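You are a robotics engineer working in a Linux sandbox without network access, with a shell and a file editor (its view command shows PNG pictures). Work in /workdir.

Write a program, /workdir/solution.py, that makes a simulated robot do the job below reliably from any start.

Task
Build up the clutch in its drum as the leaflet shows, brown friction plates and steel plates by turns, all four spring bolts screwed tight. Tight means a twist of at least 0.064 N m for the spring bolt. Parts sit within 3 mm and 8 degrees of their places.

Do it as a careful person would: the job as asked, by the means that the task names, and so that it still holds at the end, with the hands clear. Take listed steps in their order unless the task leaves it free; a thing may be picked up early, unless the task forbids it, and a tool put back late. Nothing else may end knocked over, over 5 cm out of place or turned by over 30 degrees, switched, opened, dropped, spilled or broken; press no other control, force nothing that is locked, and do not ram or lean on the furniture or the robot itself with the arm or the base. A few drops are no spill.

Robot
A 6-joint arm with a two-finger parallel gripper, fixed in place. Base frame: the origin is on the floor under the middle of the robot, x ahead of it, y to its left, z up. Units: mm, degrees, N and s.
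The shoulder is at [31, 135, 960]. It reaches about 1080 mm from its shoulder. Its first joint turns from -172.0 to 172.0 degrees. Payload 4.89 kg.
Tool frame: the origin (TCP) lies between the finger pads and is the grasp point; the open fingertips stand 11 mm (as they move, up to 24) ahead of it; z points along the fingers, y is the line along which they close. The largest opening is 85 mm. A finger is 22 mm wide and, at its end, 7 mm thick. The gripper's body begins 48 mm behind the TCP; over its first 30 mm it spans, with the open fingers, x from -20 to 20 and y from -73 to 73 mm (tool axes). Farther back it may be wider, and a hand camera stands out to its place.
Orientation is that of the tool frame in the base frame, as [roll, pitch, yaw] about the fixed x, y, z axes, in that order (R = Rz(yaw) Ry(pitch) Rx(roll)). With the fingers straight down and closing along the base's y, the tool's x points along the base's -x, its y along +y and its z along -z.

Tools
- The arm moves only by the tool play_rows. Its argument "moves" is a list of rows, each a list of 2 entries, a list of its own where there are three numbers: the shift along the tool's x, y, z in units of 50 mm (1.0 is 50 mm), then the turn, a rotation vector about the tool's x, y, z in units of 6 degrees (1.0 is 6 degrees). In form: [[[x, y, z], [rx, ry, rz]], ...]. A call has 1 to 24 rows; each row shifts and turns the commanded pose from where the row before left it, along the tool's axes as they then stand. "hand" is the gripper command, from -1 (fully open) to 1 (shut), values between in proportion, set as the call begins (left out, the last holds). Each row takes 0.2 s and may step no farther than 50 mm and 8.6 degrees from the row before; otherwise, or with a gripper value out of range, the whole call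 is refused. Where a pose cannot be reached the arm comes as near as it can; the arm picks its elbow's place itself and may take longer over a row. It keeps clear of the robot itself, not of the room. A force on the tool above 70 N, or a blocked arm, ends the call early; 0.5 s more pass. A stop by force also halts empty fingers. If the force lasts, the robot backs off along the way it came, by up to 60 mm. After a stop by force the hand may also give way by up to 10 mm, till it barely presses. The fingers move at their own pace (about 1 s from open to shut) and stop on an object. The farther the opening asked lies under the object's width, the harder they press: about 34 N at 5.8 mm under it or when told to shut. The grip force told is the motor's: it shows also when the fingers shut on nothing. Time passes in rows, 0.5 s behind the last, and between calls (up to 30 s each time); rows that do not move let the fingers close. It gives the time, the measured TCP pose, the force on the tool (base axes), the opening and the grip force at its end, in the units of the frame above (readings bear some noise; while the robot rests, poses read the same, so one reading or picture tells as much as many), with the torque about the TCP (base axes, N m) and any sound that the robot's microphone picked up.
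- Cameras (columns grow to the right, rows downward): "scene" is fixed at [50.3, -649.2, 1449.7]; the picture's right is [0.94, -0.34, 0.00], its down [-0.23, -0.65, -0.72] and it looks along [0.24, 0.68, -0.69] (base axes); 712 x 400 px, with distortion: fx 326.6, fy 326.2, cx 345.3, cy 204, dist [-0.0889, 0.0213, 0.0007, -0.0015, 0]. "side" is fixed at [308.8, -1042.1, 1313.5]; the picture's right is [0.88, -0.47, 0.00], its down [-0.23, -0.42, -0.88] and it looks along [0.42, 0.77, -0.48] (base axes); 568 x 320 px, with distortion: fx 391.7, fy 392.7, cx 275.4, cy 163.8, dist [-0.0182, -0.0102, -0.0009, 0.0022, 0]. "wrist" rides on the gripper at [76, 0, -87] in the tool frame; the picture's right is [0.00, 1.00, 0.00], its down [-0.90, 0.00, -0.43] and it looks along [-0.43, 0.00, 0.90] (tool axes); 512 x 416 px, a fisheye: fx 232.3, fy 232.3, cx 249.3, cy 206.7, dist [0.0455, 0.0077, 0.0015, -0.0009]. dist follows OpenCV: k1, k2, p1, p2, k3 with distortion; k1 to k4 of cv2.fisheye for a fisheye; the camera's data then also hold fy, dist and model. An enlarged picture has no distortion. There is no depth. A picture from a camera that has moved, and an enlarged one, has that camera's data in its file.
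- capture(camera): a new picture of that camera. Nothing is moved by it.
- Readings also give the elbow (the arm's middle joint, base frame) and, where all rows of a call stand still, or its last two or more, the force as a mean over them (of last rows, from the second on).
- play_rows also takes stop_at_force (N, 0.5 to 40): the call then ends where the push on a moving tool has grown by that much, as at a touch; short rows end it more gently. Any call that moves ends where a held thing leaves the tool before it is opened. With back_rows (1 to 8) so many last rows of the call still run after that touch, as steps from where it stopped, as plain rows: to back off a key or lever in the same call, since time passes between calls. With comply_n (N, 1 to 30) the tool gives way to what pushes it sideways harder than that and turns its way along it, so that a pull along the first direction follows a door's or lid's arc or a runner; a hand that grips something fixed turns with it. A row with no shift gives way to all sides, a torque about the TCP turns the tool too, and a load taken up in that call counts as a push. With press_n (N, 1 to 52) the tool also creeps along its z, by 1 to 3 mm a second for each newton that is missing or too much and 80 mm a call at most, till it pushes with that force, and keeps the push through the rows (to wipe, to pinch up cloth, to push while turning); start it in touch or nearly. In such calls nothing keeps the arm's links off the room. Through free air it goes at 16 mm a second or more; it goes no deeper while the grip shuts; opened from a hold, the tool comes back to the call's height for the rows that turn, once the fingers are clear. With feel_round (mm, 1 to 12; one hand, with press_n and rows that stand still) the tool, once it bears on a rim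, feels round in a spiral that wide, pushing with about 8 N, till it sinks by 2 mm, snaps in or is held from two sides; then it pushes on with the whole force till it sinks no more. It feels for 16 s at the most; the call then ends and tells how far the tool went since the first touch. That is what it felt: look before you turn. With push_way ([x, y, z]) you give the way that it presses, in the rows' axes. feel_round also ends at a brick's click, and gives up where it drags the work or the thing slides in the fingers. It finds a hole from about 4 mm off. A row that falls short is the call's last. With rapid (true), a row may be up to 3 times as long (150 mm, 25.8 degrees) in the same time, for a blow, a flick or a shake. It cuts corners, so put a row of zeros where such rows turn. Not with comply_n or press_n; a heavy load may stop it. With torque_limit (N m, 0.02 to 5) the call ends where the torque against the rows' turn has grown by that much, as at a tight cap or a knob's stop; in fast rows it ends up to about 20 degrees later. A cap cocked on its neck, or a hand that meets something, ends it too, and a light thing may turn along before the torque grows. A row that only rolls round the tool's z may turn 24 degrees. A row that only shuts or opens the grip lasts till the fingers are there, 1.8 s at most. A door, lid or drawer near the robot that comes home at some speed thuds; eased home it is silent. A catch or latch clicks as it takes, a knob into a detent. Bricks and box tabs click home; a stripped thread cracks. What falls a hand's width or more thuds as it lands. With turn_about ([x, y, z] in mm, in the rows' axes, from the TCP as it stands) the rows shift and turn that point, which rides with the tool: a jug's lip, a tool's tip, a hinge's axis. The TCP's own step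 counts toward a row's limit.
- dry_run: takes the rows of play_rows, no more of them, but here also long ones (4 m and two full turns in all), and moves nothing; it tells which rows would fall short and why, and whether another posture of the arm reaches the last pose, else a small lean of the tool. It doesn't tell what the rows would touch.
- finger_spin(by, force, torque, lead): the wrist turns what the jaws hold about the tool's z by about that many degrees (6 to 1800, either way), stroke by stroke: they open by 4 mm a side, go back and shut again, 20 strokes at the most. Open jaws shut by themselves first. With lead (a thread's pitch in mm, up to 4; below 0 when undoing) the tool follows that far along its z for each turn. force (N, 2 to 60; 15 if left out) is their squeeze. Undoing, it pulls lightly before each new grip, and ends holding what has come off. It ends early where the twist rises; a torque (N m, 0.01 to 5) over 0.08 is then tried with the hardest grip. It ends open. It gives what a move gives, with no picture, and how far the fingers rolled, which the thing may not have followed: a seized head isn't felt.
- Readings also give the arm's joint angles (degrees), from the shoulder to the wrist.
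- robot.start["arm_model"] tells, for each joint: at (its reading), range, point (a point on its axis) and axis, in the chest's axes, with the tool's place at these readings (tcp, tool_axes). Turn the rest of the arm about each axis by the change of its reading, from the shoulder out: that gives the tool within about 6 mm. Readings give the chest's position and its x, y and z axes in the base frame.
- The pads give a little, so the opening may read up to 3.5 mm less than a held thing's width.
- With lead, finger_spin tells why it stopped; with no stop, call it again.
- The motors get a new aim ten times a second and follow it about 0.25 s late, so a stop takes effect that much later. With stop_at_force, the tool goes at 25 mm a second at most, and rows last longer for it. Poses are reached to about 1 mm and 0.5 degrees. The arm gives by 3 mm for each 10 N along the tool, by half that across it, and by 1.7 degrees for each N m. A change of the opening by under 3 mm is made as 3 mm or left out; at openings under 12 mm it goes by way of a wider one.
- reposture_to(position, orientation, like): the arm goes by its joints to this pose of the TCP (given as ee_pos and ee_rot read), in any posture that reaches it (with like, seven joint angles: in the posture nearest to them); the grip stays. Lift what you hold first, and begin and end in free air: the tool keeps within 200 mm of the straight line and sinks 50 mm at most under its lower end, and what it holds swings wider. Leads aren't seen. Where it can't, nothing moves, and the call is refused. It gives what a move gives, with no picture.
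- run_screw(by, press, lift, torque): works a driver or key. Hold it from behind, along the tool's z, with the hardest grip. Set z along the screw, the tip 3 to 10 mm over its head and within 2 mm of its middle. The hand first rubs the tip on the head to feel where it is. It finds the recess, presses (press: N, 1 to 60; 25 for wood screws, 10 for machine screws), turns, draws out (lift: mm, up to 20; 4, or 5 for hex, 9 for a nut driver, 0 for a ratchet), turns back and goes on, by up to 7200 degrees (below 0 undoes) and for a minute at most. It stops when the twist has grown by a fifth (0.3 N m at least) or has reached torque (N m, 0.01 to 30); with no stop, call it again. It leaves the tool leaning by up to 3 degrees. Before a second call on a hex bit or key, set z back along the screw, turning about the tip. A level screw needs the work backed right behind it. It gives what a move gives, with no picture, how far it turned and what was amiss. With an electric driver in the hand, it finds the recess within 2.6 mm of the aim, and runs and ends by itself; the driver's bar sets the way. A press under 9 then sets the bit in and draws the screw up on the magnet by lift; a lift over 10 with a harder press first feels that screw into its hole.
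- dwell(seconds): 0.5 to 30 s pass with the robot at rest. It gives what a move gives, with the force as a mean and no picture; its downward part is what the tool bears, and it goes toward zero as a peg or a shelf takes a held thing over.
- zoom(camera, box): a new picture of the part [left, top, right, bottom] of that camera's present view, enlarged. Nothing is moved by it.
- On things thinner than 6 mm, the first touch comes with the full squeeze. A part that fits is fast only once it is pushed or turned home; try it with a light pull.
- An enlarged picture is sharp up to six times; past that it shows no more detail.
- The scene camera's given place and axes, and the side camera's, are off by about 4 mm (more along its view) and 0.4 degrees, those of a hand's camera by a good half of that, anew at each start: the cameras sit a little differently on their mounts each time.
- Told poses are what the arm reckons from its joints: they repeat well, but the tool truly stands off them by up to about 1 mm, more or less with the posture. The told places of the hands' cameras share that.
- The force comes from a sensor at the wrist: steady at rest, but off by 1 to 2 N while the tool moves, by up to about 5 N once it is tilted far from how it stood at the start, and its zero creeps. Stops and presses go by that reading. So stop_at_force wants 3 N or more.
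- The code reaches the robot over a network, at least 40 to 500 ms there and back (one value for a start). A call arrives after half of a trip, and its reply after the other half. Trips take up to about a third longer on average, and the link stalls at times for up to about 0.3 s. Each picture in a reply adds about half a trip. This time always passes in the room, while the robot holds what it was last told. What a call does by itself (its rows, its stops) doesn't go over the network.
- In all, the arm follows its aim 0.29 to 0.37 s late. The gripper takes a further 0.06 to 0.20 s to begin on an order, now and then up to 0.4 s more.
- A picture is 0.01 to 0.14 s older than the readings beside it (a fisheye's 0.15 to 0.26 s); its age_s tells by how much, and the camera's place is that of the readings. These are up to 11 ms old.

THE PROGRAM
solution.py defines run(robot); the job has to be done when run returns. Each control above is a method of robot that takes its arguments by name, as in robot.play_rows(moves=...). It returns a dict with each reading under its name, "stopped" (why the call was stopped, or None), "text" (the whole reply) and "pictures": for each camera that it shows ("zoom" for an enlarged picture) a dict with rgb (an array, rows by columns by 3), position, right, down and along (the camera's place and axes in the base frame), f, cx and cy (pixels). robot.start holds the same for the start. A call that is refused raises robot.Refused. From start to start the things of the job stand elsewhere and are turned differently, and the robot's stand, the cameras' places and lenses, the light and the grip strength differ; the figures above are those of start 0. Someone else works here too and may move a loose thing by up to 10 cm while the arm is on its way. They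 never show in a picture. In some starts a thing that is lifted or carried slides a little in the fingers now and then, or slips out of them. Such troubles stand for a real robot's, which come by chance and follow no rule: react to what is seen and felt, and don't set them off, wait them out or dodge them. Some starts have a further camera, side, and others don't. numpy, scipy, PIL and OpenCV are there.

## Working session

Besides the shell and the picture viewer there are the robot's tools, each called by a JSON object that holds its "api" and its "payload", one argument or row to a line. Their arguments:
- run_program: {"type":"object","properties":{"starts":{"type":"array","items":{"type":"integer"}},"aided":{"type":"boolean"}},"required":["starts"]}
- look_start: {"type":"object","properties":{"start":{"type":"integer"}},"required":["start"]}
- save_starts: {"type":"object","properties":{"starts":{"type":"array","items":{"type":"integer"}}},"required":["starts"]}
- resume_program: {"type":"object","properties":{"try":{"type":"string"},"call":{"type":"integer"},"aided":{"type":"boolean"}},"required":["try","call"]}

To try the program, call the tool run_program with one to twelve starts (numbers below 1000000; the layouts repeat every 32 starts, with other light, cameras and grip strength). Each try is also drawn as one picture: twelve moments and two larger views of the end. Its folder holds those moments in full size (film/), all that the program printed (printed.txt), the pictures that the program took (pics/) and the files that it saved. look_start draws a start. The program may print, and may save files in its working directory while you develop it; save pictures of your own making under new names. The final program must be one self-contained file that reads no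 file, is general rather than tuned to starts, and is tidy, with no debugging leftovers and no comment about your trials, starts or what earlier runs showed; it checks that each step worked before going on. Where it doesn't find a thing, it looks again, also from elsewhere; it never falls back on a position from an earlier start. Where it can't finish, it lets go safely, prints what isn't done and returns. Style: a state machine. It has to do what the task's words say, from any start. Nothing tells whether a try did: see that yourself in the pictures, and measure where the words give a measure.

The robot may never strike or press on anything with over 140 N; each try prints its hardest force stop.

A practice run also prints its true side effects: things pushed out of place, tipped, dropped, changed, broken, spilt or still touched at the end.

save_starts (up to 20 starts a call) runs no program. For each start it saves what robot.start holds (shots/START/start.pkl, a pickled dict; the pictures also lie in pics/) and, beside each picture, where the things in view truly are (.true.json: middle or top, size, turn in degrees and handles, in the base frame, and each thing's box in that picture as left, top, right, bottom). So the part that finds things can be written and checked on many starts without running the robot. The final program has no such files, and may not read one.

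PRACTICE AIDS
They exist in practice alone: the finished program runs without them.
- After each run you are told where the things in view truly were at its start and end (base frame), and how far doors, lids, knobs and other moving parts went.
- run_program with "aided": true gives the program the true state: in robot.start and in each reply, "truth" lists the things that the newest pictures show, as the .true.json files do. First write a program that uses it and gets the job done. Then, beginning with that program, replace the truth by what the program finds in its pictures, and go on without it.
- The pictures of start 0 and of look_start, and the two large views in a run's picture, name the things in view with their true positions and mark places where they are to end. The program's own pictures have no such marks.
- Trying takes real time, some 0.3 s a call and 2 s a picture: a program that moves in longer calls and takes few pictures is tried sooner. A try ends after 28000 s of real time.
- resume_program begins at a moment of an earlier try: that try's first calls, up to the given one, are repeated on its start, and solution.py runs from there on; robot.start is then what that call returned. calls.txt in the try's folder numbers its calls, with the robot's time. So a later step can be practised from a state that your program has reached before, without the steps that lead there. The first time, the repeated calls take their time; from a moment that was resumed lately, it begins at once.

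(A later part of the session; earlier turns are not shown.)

View /workdir/pics/sides.png

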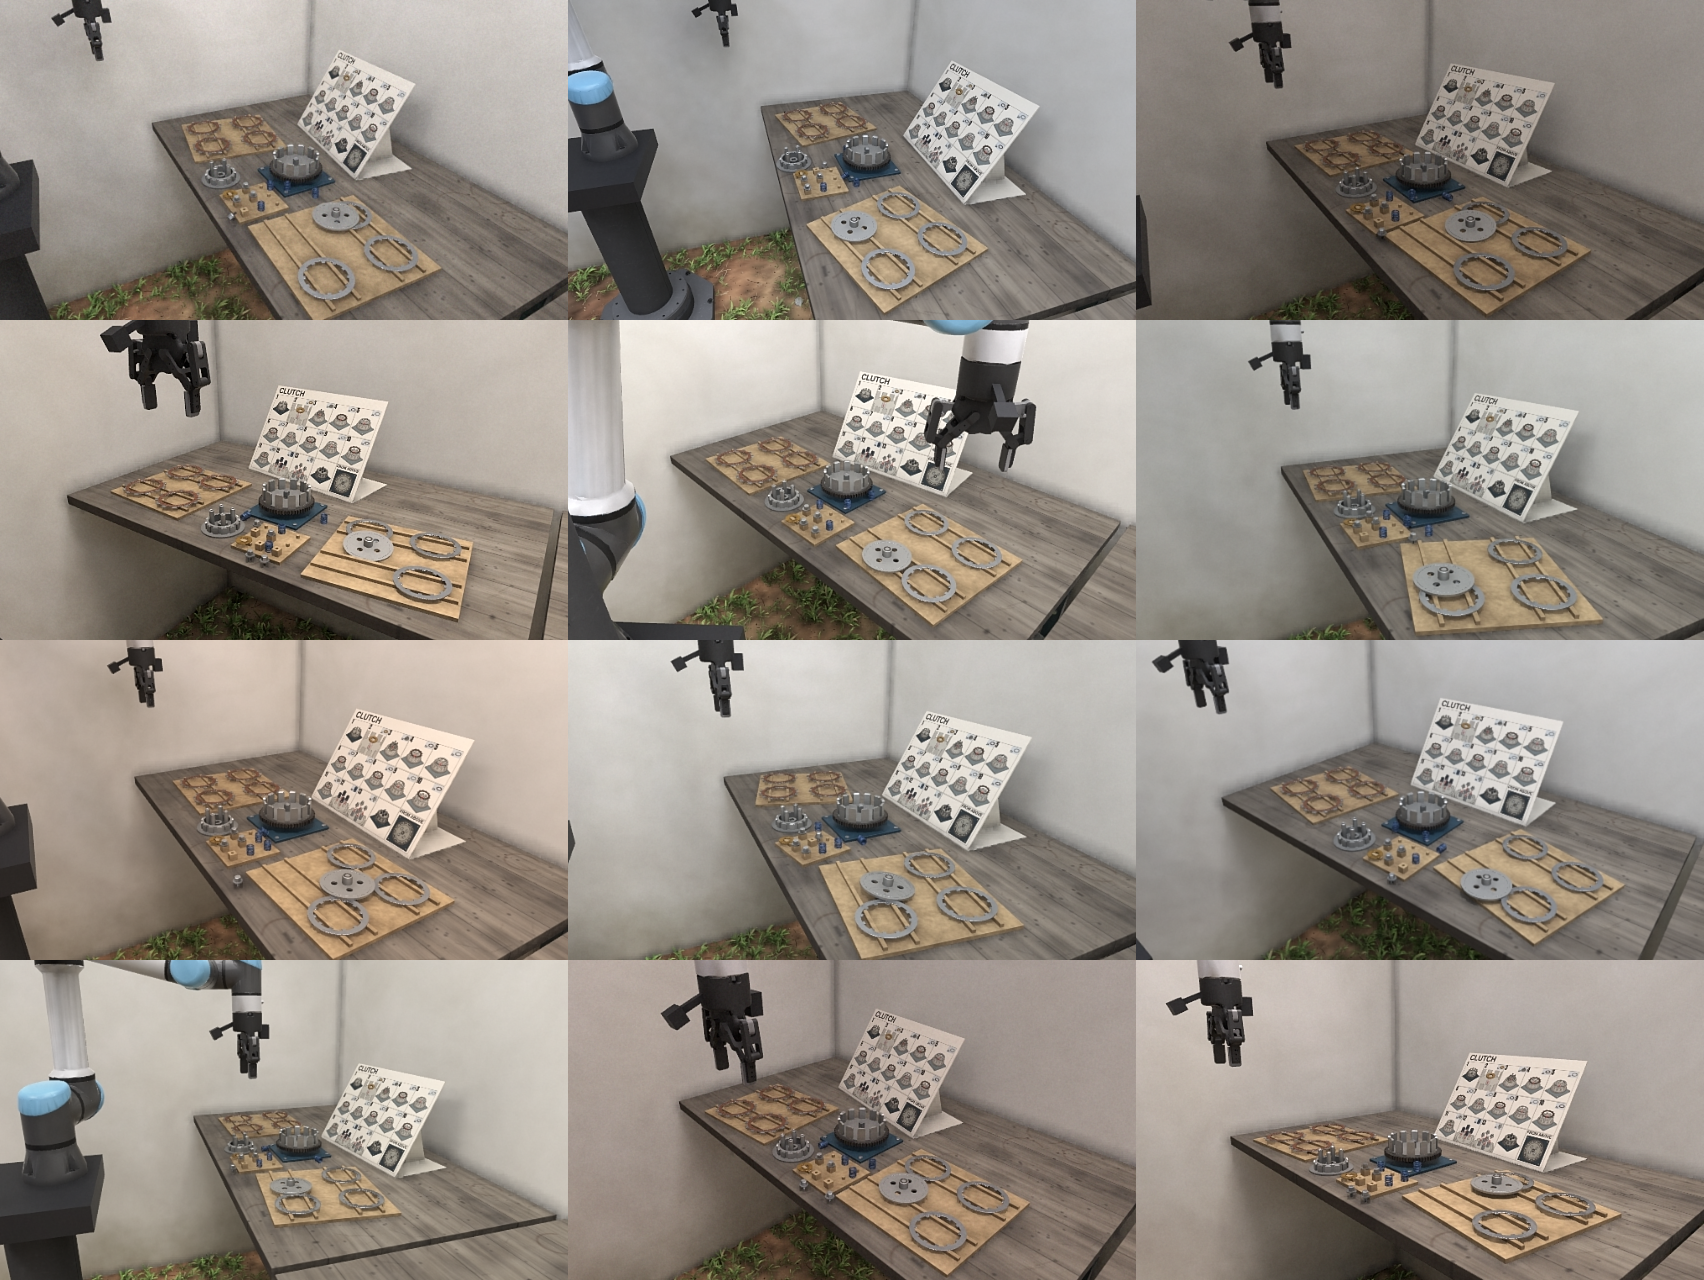

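```bash
cd /workdir && python3 - <<'EOF'
import json,glob
for i in range(16):
    print('--- start',i)
    seen={}
    for f in glob.glob(f'shots/{i}/pics/*.true.json'):
        for t in json.load(open(f))['things']:
            seen[(t['name'],tuple(t['centre']))]=t
    for nm in ['bronze','clutch hub','pressure','steel','brown','blue','spring bolt']:
        print('  ',nm.ljust(11),' | '.join('%d %d %d y%d t%d'%(*t['centre'],t['yaw'],t['tilt']) for k,t in sorted(seen.items()) if t['name'].startswith(nm)))
EOF
```

```text
--- start 0
   bronze      610 -236 758 y-90 t0
   clutch hub  626 -127 765 y-94 t0
   pressure    792 -446 769 y18 t0
   steel       661 -597 758 y-57 t0 | 821 -602 758 y-71 t0 | 826 -452 758 y-85 t0
   brown       669 56 759 y-88 t0 | 692 204 759 y-98 t0 | 828 32 759 y-68 t0 | 850 180 759 y-78 t0
   blue        655 -326 760 y-90 t0 | 719 -252 760 y173 t0 | 759 -274 759 y72 t0 | 813 -329 751 y178 t0
   spring bolt 655 -281 765 y-90 t0 | 655 -236 765 y-90 t0
--- start 1
   bronze      610 -236 758 y-90 t0
   clutch hub  602 -144 765 y179 t0
   pressure    687 -502 767 y6 t0
   steel       714 -646 758 y-38 t0 | 822 -456 758 y-66 t0 | 867 -599 758 y-52 t0
   brown       674 188 759 y-79 t0 | 703 41 759 y-69 t0 | 831 219 759 y-59 t0 | 860 72 759 y-49 t0
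   blue        655 -326 760 y-90 t0 | 731 -279 755 y88 t57 | 754 -318 751 y46 t0 | 777 -134 759 y126 t0
   spring bolt 655 -281 765 y-90 t0 | 689 -205 752 y-180 t0
--- start 2
   bronze      599 -120 758 y-85 t0
   clutch hub  653 6 765 y-80 t0
   pressure    768 -328 767 y148 t8
   steel       688 -463 758 y-50 t0 | 835 -300 758 y-78 t0 | 848 -449 758 y-64 t0
   brown       684 341 759 y-88 t0 | 689 191 759 y-78 t0 | 844 346 759 y-68 t0 | 849 196 759 y-58 t0
   blue        651 -206 760 y-85 t0 | 688 -113 760 y-85 t0 | 741 -133 759 y139 t0 | 822 -173 749 y10 t90
   spring bolt 644 -116 765 y-85 t0 | 647 -161 765 y-85 t0
--- start 3
   bronze      656 -89 758 y-89 t0
   clutch hub  700 13 765 y-90 t0
   pressure    790 -333 767 y-154 t7
   steel       720 -474 758 y-48 t0 | 861 -306 758 y-76 t0 | 879 -455 758 y-62 t0
   brown       735 207 759 y-83 t0 | 743 357 759 y-93 t0 | 895 199 759 y-63 t0 | 903 349 759 y-73 t0
   blue        661 -156 760 y-54 t0 | 747 -132 760 y-89 t0 | 769 -4 749 y87 t90 | 866 -182 751 y119 t0
   spring bolt 702 -133 765 y-89 t0 | 728 -73 761 y-169 t0
--- start 4
   bronze      547 -245 758 y-135 t0
   clutch hub  656 -205 765 y-134 t0
   pressure    405 -474 767 y1 t0
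   steel       323 -555 758 y-105 t0 | 425 -678 758 y-119 t0 | 541 -583 758 y-133 t0
   brown       784 -101 759 y-128 t0 | 891 -220 759 y-108 t0 | 895 -1 759 y-138 t0 | 1002 -120 759 y-118 t0
   blue        515 -340 760 y-135 t0 | 611 -308 760 y-135 t0 | 618 -383 759 y-177 t0 | 666 -449 759 y-29 t0
   spring bolt 547 -308 765 y-135 t0 | 579 -276 765 y-135 t0
--- start 5
   bronze      710 -186 758 y-90 t0
   clutch hub  752 -82 765 y-93 t0
   pressure    779 -507 769 y-12 t0
   steel       767 -557 758 y-74 t0 | 918 -610 758 y-88 t0 | 968 -469 758 y-102 t0
   brown       750 89 759 y-85 t0 | 764 239 759 y-95 t0 | 910 75 759 y-65 t0 | 923 224 759 y-75 t0
   blue        755 -276 760 y-90 t0 | 800 -186 760 y-90 t0 | 831 -240 760 y128 t3 | 861 -294 751 y-71 t0
   spring bolt 755 -231 765 y-90 t0 | 755 -186 765 y-90 t0
--- start 6
   bronze      560 -236 758 y-90 t0
   clutch hub  599 -141 765 y-89 t0
   pressure    713 -544 769 y17 t2
   steel       639 -611 758 y-53 t0 | 794 -457 758 y-81 t0 | 799 -606 758 y-67 t0
   brown       656 21 759 y-82 t0 | 662 171 759 y-92 t0 | 816 14 759 y-62 t0 | 822 164 759 y-72 t0
   blue        605 -326 760 y-90 t0 | 650 -326 760 y-90 t0 | 650 -281 760 y-90 t0 | 679 -250 755 y75 t51
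   spring bolt 605 -281 765 y-90 t0 | 605 -236 765 y-90 t0
--- start 7
   bronze      650 -108 758 y-78 t0
   clutch hub  700 13 765 y-90 t0
   pressure    776 -384 767 y10 t8
   steel       722 -473 758 y-63 t0 | 881 -494 758 y-77 t0 | 901 -346 758 y-91 t0
   brown       725 233 759 y-96 t0 | 767 377 759 y-106 t0 | 879 188 759 y-76 t0 | 921 332 759 y-86 t0
   blue        713 -187 760 y-78 t0 | 746 -70 760 y-52 t0 | 757 -177 760 y-78 t0 | 826 -166 749 y177 t90
   spring bolt 694 -99 765 y-78 t0 | 726 -128 761 y5 t0
--- start 8
   bronze      660 -236 758 y-90 t0
   clutch hub  690 -130 765 y-95 t0
   pressure    729 -503 769 y114 t1
   steel       730 -603 758 y-69 t0 | 885 -642 758 y-83 t0 | 922 -497 758 y-97 t0
   brown       752 75 759 y-91 t0 | 781 222 759 y-101 t0 | 909 44 759 y-71 t0 | 938 192 759 y-81 t0
   blue        705 -326 760 y-90 t0 | 788 -186 759 y54 t0 | 794 -336 749 y-90 t90 | 801 -280 759 y-174 t0
   spring bolt 705 -281 765 y-90 t0 | 705 -236 765 y-90 t0
--- start 9
   bronze      560 114 758 y-90 t0
   clutch hub  592 218 765 y-94 t0
   pressure    639 -161 769 y-11 t1
   steel       623 -258 758 y-62 t0 | 781 -277 758 y-76 t0 | 799 -128 758 y-90 t0
   brown       658 553 759 y-89 t0 | 662 403 759 y-79 t0 | 818 557 759 y-69 t0 | 822 407 759 y-59 t0
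   blue        605 24 760 y-90 t0 | 650 69 760 y-90 t0 | 666 177 749 y-91 t90 | 797 28 749 y9 t90
   spring bolt 605 69 765 y-90 t0 | 605 114 765 y-90 t0
--- start 10
   bronze      710 -186 758 y-90 t0
   clutch hub  747 -85 765 y-89 t0
   pressure    823 -401 768 y-122 t1
   steel       770 -535 758 y-55 t0 | 930 -535 758 y-69 t0 | 930 -385 758 y-83 t0
   brown       748 221 759 y-84 t0 | 765 72 759 y-74 t0 | 907 238 759 y-64 t0 | 924 89 759 y-54 t0
   blue        779 -282 760 y44 t0 | 800 -231 760 y-90 t0 | 818 -122 749 y90 t90 | 849 -278 751 y45 t0
   spring bolt 755 -231 765 y-90 t0 | 755 -186 765 y-90 t0
--- start 11
   bronze      710 -186 758 y-90 t0
   clutch hub  730 -71 765 y-86 t0
   pressure    916 -444 769 y-110 t0
   steel       781 -569 758 y-63 t0 | 939 -591 758 y-77 t0 | 960 -442 758 y-91 t0
   brown       752 244 759 y-85 t0 | 764 95 759 y-75 t0 | 911 258 759 y-65 t0 | 924 108 759 y-55 t0
   blue        755 -276 760 y-90 t0 | 800 -276 760 y-90 t0 | 800 -186 760 y-90 t0 | 869 -241 759 y152 t0
   spring bolt 755 -231 765 y-90 t0 | 755 -186 765 y-90 t0
--- start 12
   bronze      610 -286 758 y-90 t0
   clutch hub  648 -170 765 y-83 t0
   pressure    746 -521 765 y163 t6
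   steel       685 -642 758 y-59 t0 | 845 -652 758 y-73 t0 | 854 -502 758 y-87 t0
   brown       666 146 759 y-85 t0 | 679 -4 759 y-75 t0 | 825 160 759 y-65 t0 | 838 10 759 y-55 t0
   blue        655 -376 760 y-90 t0 | 700 -331 760 y-90 t0 | 718 -290 760 y101 t0 | 757 -366 749 y-178 t90
   spring bolt 645 -235 750 y-83 t114 | 655 -331 765 y-90 t0
--- start 13
   bronze      710 -136 758 y-90 t0
   clutch hub  729 -34 765 y-96 t0
   pressure    898 -375 769 y50 t0
   steel       784 -524 758 y-45 t0 | 916 -349 758 y-73 t0 | 942 -497 758 y-59 t0
   brown       741 277 759 y-87 t0 | 748 127 759 y-77 t0 | 901 284 759 y-67 t0 | 907 134 759 y-57 t0
   blue        755 -226 760 y-90 t0 | 797 -157 760 y-123 t0 | 862 -50 759 y-47 t0 | 955 -221 751 y-117 t0
   spring bolt 755 -181 765 y-90 t0 | 755 -136 765 y-90 t0
--- start 14
   bronze      554 -287 758 y-93 t0
   clutch hub  591 -167 765 y-89 t0
   pressure    650 -604 769 y100 t2
   steel       607 -663 758 y-58 t0 | 766 -672 758 y-72 t0 | 774 -522 758 y-86 t0
   brown       621 3 759 y-86 t0 | 637 153 759 y-96 t0 | 780 -14 759 y-66 t0 | 796 135 759 y-76 t0
   blue        594 -379 760 y-93 t0 | 631 -362 760 y-59 t0 | 643 -291 760 y-93 t0 | 759 -391 751 y16 t0
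   spring bolt 596 -334 765 y-93 t0 | 598 -289 765 y-93 t0
--- start 15
   bronze      590 -259 758 y-82 t0
   clutch hub  660 -137 765 y-96 t0
   pressure    734 -478 765 y10 t6
   steel       680 -619 758 y-56 t0 | 840 -621 758 y-70 t0 | 842 -471 758 y-83 t0
   brown       681 188 759 y-78 t0 | 711 41 759 y-68 t0 | 838 220 759 y-58 t0 | 868 73 759 y-48 t0
   blue        646 -342 760 y-82 t0 | 679 -247 760 y-82 t0 | 727 -296 753 y-78 t66 | 872 -320 751 y-160 t0
   spring bolt 634 -253 765 y-82 t0 | 640 -298 765 y-82 t0
```

```bash
mkdir -p /workdir/dev && cd /workdir && cat > dev/geo.py <<'EOF'
import numpy as np, cv2, json
from scipy.spatial.transform import Rotation as Rot
def load(png):
    d=json.load(open(png[:-4]+'.json'))
    d['rgb']=cv2.imread(png)[:,:,::-1].copy()
    return d
def axes(c): 
    M=np.array([c['right'],c['down'],c['along']],float)
    u,s,vt=np.linalg.svd(M); return u@vt
def K(c): return np.array([[c['f'],0,c['cx']],[0,c.get('fy',c['f']),c['cy']],[0,0,1.]])
def project(c,P):
    P=np.asarray(P,float); sh=P.shape[:-1]
    q=(P.reshape(-1,3)-np.array(c['position']))@axes(c).T
    if c.get('model')=='fisheye':
        r=np.hypot(q[:,0],q[:,1]); th=np.arctan2(r,q[:,2]); k=c['dist']
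        td=th*(1+k[0]*th**2+k[1]*th**4+k[2]*th**6+k[3]*th**8)
        s=td/np.maximum(r,1e-9); x=q[:,0]*s; y=q[:,1]*s
    else:
        x=q[:,0]/q[:,2]; y=q[:,1]/q[:,2]
        if c.get('dist'):
            k1,k2,p1,p2,k3=c['dist']; r2=x*x+y*y; g=1+k1*r2+k2*r2**2+k3*r2**3
            x,y=x*g+2*p1*x*y+p2*(r2+2*x*x), y*g+p1*(r2+2*y*y)+2*p2*x*y
    return np.stack([c['f']*x+c['cx'],c.get('fy',c['f'])*y+c['cy']],-1).reshape(*sh,2)
def ray(c,uv):
    uv=np.asarray(uv,float).reshape(-1,1,2)
    if c.get('model')=='fisheye':
        n=cv2.fisheye.undistortPoints(uv,K(c),np.array(c['dist'],float))
    else:
        n=cv2.undistortPoints(uv,K(c),np.array(c.get('dist') or [0]*5,float))
    d=np.c_[n.reshape(-1,2),np.ones(len(uv))]@axes(c)
    return d/np.linalg.norm(d,axis=1,keepdims=True)
def tri(cs,uvs):
    A=np.zeros((3,3));b=np.zeros(3)
    for c,uv in zip(cs,uvs):
        d=ray(c,uv)[0];M=np.eye(3)-np.outer(d,d);A+=M;b+=M@np.array(c['position'])
    return np.linalg.solve(A,b)
def onplane(c,uv,z):
    d=ray(c,uv);o=np.array(c['position']);return o+d*((z-o[2])/d[:,2])[:,None]
def ortho(c,cx,cy,z,half,res):
    # top view: right=+x, up=+y
    n=int(2*half/res); g=(np.arange(n)-(n-1)/2)*res
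    X,Y=np.meshgrid(cx+g,cy-g); uv=project(c,np.stack([X,Y,np.full_like(X,z)],-1)).astype(np.float32)
    return cv2.remap(c['rgb'],uv[...,0],uv[...,1],cv2.INTER_CUBIC)
def save(p,im): cv2.imwrite(p,im[:,:,::-1] if im.ndim==3 else im)
EOF
cd dev && python3 - <<'EOF'
from geo import *
a=load('../runs/002_start0/pics/001_zoom.png');b=load('../runs/002_start0/pics/002_zoom.png')
print(a.keys(), {k:v for k,v in a.items() if k!='rgb'})
for u,v in [((223,22),(337,25)),((399,100),(630,183)),((262,317),(374,371)),((131,193),(180,186))]:
    print(tri([a,b],[u,v]))
a=load('../runs/002_start0/pics/003_zoom.png');b=load('../runs/002_start0/pics/006_zoom.png')
print('shaft',tri([a,b],[(388,28),(483,94)]))
EOF
```

```text
dict_keys(['position', 'right', 'down', 'along', 'f', 'cx', 'cy', 'age_s', 'rgb']) {'position': [308.8, -1042.1, 1313.5], 'right': [0.8802, -0.4746, 0.0], 'down': [-0.2279, -0.4226, -0.8772], 'along': [0.4163, 0.7721, -0.4802], 'f': 893.0, 'cx': 79.4, 'cy': 282.1, 'age_s': 0.027}
[1167.6540206    83.5835167  1006.21781048]
[1112.40270957 -332.02266306 1005.44445346]
[ 957.77645967 -315.82386064  748.33173804]
[1027.1760387   109.99643418  740.46372152]
shaft [ 822.29186409 -210.79708874  800.26103121]
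```

```bash
cd /workdir && cat > dev/rb.py <<'EOF'
import numpy as np
from scipy.spatial.transform import Rotation as Rot
def Rz(d): return Rot.from_euler('z',d,degrees=True).as_matrix()
def Ry(d): return Rot.from_euler('y',d,degrees=True).as_matrix()
def Rx(d): return Rot.from_euler('x',d,degrees=True).as_matrix()
DOWN=np.diag([-1.,1,-1])
def down(yaw=0,tilt=0): return Rz(yaw)@Ry(-tilt)@DOWN
class Arm:
    def __init__(s,robot):
        s.r=robot; s.take(robot.start)
    def take(s,rep):
        s.last=rep
        s.p=np.array(rep['ee_pos'],float); s.R=Rot.from_euler('xyz',rep['ee_rot'],degrees=True).as_matrix()
        return rep
    def rows(s,p0,R0,p,R,step=40,turn=8):
        rv=Rot.from_matrix(R0.T@R).as_rotvec(degrees=True)
        n=max(1,int(np.ceil(np.linalg.norm(p-p0)/step)),int(np.ceil(np.linalg.norm(rv)/turn)))
        out=[];Rc=R0
        for i in range(n):
            out.append([(Rc.T@(p-p0)/n/50).tolist(),(rv/n/6).tolist()])
            Rc=Rc@Rot.from_rotvec(rv/n,degrees=True).as_matrix()
        return out
    def go(s,p,R=None,step=40,turn=8,still=0,**k):
        p=np.array(p,float); R=s.R if R is None else R
        rows=s.rows(s.p,s.R,p,R,step,turn)+[[[0,0,0],[0,0,0]]]*still
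        for i in range(0,len(rows),24):
            rep=s.take(s.r.play_rows(moves=rows[i:i+24],**k))
            if rep['stopped']: break
        return rep
    def hand(s,mm):
        return s.take(s.r.play_rows(moves=[[[0,0,0],[0,0,0]]],hand=float(np.clip(1-2*mm/85,-1,1))))
EOF
cat > solution.py <<'EOF'
import sys; sys.path.insert(0,'/workdir/dev')
from rb import *
import os
def run(robot):
    print(os.getcwd())
    a=Arm(robot)
    R=down(-8,60)
    cam=np.array([800,-75,1040.])
    r=a.go(cam-R@np.array([76,0,-87])+np.array([0,0,40]),R,still=2)
    print(r['text']); print(r.keys(), r['pictures'].keys())
    r=robot.capture(camera='wrist'); print(r['text'])
    for i in range(3):
        for j in range(2):
            r=robot.zoom(camera='wrist',box=[70+i*120,j*110,70+i*120+140,j*110+114])
    print(r['text'])
EOF
```

```text
(no output)
```

{"api": "run_program", "payload": {
  "starts": [0]
}}

```text
start 0: the program ran to its end; ended at 6 s after 8 calls; force stops 0; side effects: none; picture: runs/003_start0/film.png
truly, at the start (base frame, mm): bronze thrust washer middle [610.0, -236.0, 758.0], turned -90.0 degrees; clutch hub middle [626.0, -127.0, 765.0], turned -94.0 degrees; brown friction plate middle [692.0, 204.0, 759.0], turned -98.0 degrees; steel plate middle [826.0, -452.0, 758.0], turned -85.0 degrees; brown friction plate middle [669.0, 56.0, 759.0], turned -88.0 degrees; steel plate middle [821.0, -602.0, 758.0], turned -71.0 degrees; brown friction plate middle [850.0, 180.0, 759.0], turned -78.0 degrees; steel plate middle [661.0, -597.0, 758.0], turned -57.0 degrees; brown friction plate middle [828.0, 32.0, 759.0], turned -68.0 degrees; pressure plate middle [792.0, -446.0, 769.0], turned 18.0 degrees; blue clutch spring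 middle [719.0, -252.0, 760.0], turned 173.0 degrees; blue clutch spring middle [759.0, -274.0, 759.0], turned 72.0 degrees; blue clutch spring middle [813.0, -329.0, 751.0], turned 178.0 degrees; blue clutch spring middle [655.0, -326.0, 760.0], turned -90.0 degrees; spring bolt middle [655.0, -236.0, 765.0], turned -90.0 degrees; spring bolt middle [655.0, -281.0, 765.0], turned -90.0 degrees
truly, at the end (base frame, mm): bronze thrust washer middle [610.0, -236.0, 758.0], turned -90.0 degrees; clutch hub middle [626.0, -127.0, 765.0], turned -94.0 degrees; brown friction plate middle [692.0, 204.0, 759.0], turned -98.0 degrees; steel plate middle [826.0, -452.0, 758.0], turned -85.0 degrees; brown friction plate middle [669.0, 56.0, 759.0], turned -88.0 degrees; steel plate middle [821.0, -602.0, 758.0], turned -71.0 degrees; brown friction plate middle [850.0, 180.0, 759.0], turned -78.0 degrees; steel plate middle [661.0, -597.0, 758.0], turned -57.0 degrees; brown friction plate middle [828.0, 32.0, 759.0], turned -68.0 degrees; pressure plate middle [792.0, -446.0, 769.0], turned 18.0 degrees; blue clutch spring middle [719.0, -252.0, 760.0], turned 173.0 degrees; blue clutch spring middle [759.0, -274.0, 759.0], turned 72.0 degrees; blue clutch spring middle [813.0, -329.0, 751.0], turned 178.0 degrees; blue clutch spring middle [655.0, -326.0, 760.0], turned -90.0 degrees; spring bolt middle [655.0, -236.0, 765.0], turned -90.0 degrees; spring bolt middle [655.0, -281.0, 765.0], turned -90.0 degrees
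/workdir/runs/003_start0
time_s: 4.3
ee_pos: [912.2, -90.7, 1102.2]
ee_rot: [-179.7, 59.9, 172.1]
ft_force: [0.9, -0.8, 4.3]
mean force: [1.54, -0.73, 5.03]
ft_torque: [0.16, 0.59, 0.07]
opening: 85.2
grasp_force: 0.0
joint angles: [-17.3, 33.4, 0.0, 83.6, 176.5, 82.1, -4.8]
elbow: [284.9, -63.0, 1315.3]
joints allow a turn about the tool's z of: [180.0, -170.0]
chest position: [-0.2, 0.0, 960.2]
chest axes: [[1.0, 0.0, 0.0], [0.0, 1.0, 0.0], [0.0, 0.0, 1.0]]
dict_keys(['stopped', 'text', 'time_s', 'ee_pos', 'ee_rot', 'ft_force', 'mean force', 'ft_torque', 'opening', 'grasp_force', 'joint angles', 'elbow', "joints allow a turn about the tool's z of", 'chest position', 'chest axes', 'pictures']) dict_keys([])
taken
2.42 times; it has an f, cx and cy of its own
```

```bash
cd /workdir && ls runs/003_start0/pics; cat runs/003_start0/pics/003*.json; cat runs/003_start0/calls.txt
```

```text
000_scene.json
000_scene.png
000_side.json
000_side.png
000_wrist.json
000_wrist.png
002_wrist.json
002_wrist.png
003_zoom.json
003_zoom.png
004_zoom.json
004_zoom.png
006_zoom.json
006_zoom.png
007_zoom.json
007_zoom.png
008_zoom.json
008_zoom.png
009_zoom.json
009_zoom.png
{"position": [800.3, -74.0, 1080.1], "right": [0.1408, 0.99, -0.0025], "down": [0.0808, -0.009, 0.9967], "along": [0.9868, -0.1406, -0.0812], "f": 457.4, "cx": 593.6, "cy": 694.6, "age_s": 0.186}1 4.3 s play_rows
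2 4.5 s capture
3 4.8 s zoom
4 5.0 s zoom
5 5.3 s zoom
6 5.6 s zoom
7 5.8 s zoom
8 6.1 s zoom
```

View /workdir/runs/003_start0/pics/001_wrist.png

```text
The path /workdir/runs/003_start0/pics/001_wrist.png does not exist. Please provide a valid path.
```

View /workdir/runs/003_start0/pics/002_wrist.png

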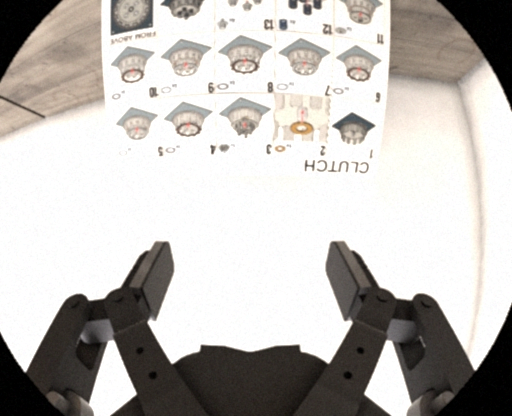

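View /workdir/runs/003_start0/pics/006_zoom.png

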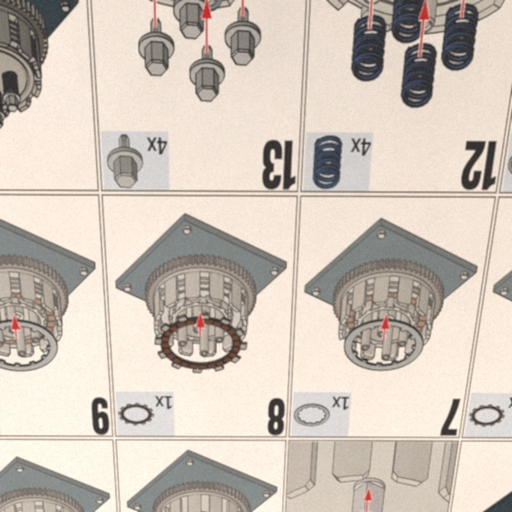

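```bash
cd /workdir && cat > solution.py <<'EOF'
import sys; sys.path.insert(0,'/workdir/dev')
from rb import *
import geo, pickle
def run(robot):
    a=Arm(robot)
    out={}
    def zoomat(name,P,half):
        c=robot.capture(camera='wrist')['pictures']['wrist']
        out[name+'_w']=c
        u,v=geo.project(c,P)
        r=robot.zoom(camera='wrist',box=[int(u-half),int(v-half),int(u+half),int(v+half)])
        out[name]=r['pictures']['zoom']; print(name,r['text'],out[name]['f'],out[name]['rgb'].shape)
    R=down(-8,42)
    cam=np.array([800,-75,1040.])
    r=a.go(cam-R@np.array([76,0,-87]),R,still=2)
    c=robot.capture(camera='wrist')['pictures']['wrist']
    TL,TR,BR,BL=map(np.array,([1167,84,1006.],[1112,-332,1005.],[962,-312,745.],[1020,104,745.]))
    for j in range(3):
        for i in range(5):
            s=(i+.5)/5;t=0.12+0.88*(j+.5)/3
            P=(TL*(1-s)+TR*s)*(1-t)+(BL*(1-s)+BR*s)*t
            u,v=geo.project(c,P)
            r=robot.zoom(camera='wrist',box=[int(u-36),int(v-36),int(u+36),int(v+36)])
            out['leaf%02d'%(j*5+i+1)]=r['pictures']['zoom']
    R=down()
    for name,P in [('drum',[822,-205,775]),('hub',[626,-127,765]),('kit',[650,-280,760]),('press',[800,-446,765]),('steel',[661,-597,758]),('fric',[669,56,759])]:
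        P=np.array(P,float)
        a.go(P+[76,0,200-87+30],R,still=2)
        zoomat(name,P,85)
        a.go(P+[0,0,110],R,still=2)
        zoomat(name+'2',P,85)
    pickle.dump(out,open('out.pkl','wb'))
EOF
```

```text
(no output)
```

{"api": "run_program", "payload": {
  "starts": [0]
}}

```text
start 0: the program ran to its end; ended at 42 s after 53 calls; force stops 0; side effects: none; picture: runs/004_start0/film.png
truly, at the start (base frame, mm): bronze thrust washer middle [610.0, -236.0, 758.0], turned -90.0 degrees; clutch hub middle [626.0, -127.0, 765.0], turned -94.0 degrees; brown friction plate middle [692.0, 204.0, 759.0], turned -98.0 degrees; steel plate middle [826.0, -452.0, 758.0], turned -85.0 degrees; brown friction plate middle [669.0, 56.0, 759.0], turned -88.0 degrees; steel plate middle [821.0, -602.0, 758.0], turned -71.0 degrees; brown friction plate middle [850.0, 180.0, 759.0], turned -78.0 degrees; steel plate middle [661.0, -597.0, 758.0], turned -57.0 degrees; brown friction plate middle [828.0, 32.0, 759.0], turned -68.0 degrees; pressure plate middle [792.0, -446.0, 769.0], turned 18.0 degrees; blue clutch spring middle [719.0, -252.0, 760.0], turned 173.0 degrees; blue clutch spring middle [759.0, -274.0, 759.0], turned 72.0 degrees; blue clutch spring middle [813.0, -329.0, 751.0], turned 178.0 degrees; blue clutch spring middle [655.0, -326.0, 760.0], turned -90.0 degrees; spring bolt middle [655.0, -236.0, 765.0], turned -90.0 degrees; spring bolt middle [655.0, -281.0, 765.0], turned -90.0 degrees
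truly, at the end (base frame, mm): bronze thrust washer middle [610.0, -236.0, 758.0], turned -90.0 degrees; clutch hub middle [626.0, -127.0, 765.0], turned -94.0 degrees; brown friction plate middle [692.0, 204.0, 759.0], turned -98.0 degrees; steel plate middle [826.0, -452.0, 758.0], turned -85.0 degrees; brown friction plate middle [669.0, 56.0, 759.0], turned -88.0 degrees; steel plate middle [821.0, -602.0, 758.0], turned -71.0 degrees; brown friction plate middle [850.0, 180.0, 759.0], turned -78.0 degrees; steel plate middle [661.0, -597.0, 758.0], turned -57.0 degrees; brown friction plate middle [828.0, 32.0, 759.0], turned -68.0 degrees; pressure plate middle [792.0, -446.0, 769.0], turned 18.0 degrees; blue clutch spring middle [719.0, -252.0, 760.0], turned 173.0 degrees; blue clutch spring middle [759.0, -274.0, 759.0], turned 72.0 degrees; blue clutch spring middle [813.0, -329.0, 751.0], turned 178.0 degrees; blue clutch spring middle [655.0, -326.0, 760.0], turned -90.0 degrees; spring bolt middle [655.0, -236.0, 765.0], turned -90.0 degrees; spring bolt middle [655.0, -281.0, 765.0], turned -90.0 degrees
drum 2.23 times; it has an f, cx and cy of its own 517.4 (512, 512, 3)
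drum2 2.72 times; it has an f, cx and cy of its own 632.5 (512, 512, 3)
hub 2.25 times; it has an f, cx and cy of its own 522.2 (512, 512, 3)
hub2 2.72 times; it has an f, cx and cy of its own 631.6 (512, 512, 3)
kit 2.25 times; it has an f, cx and cy of its own 522.8 (512, 512, 3)
kit2 2.72 times; it has an f, cx and cy of its own 631.6 (512, 512, 3)
press 2.38 times; it has an f, cx and cy of its own 552.1 (512, 512, 3)
press2 2.72 times; it has an f, cx and cy of its own 632.5 (512, 512, 3)
steel 2.25 times; it has an f, cx and cy of its own 522.2 (512, 512, 3)
steel2 2.72 times; it has an f, cx and cy of its own 632.5 (512, 512, 3)
fric 2.21 times; it has an f, cx and cy of its own 513.3 (512, 512, 3)
fric2 2.72 times; it has an f, cx and cy of its own 632.9 (512, 512, 3)
```

```bash
cd /workdir/dev && python3 - <<'EOF'
from geo import *
import pickle
o=pickle.load(open('../runs/004_start0/out.pkl','rb'))
ims=[cv2.resize(o['leaf%02d'%(i+1)]['rgb'][::-1,::-1],(380,380),interpolation=cv2.INTER_AREA) for i in range(15)]
save('../pics/leaf.png',np.vstack([np.hstack(ims[j*5:j*5+5]) for j in range(3)]))
n=['drum','hub','kit','press','steel','fric']
save('../pics/parts.png',np.vstack([np.hstack([o[k]['rgb'] for k in n[j*3:j*3+3]]) for j in range(2)]))
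save('../pics/parts2.png',np.vstack([np.hstack([o[k+'2']['rgb'] for k in n[j*3:j*3+3]]) for j in range(2)]))
EOF
```

```text
(no output)
```

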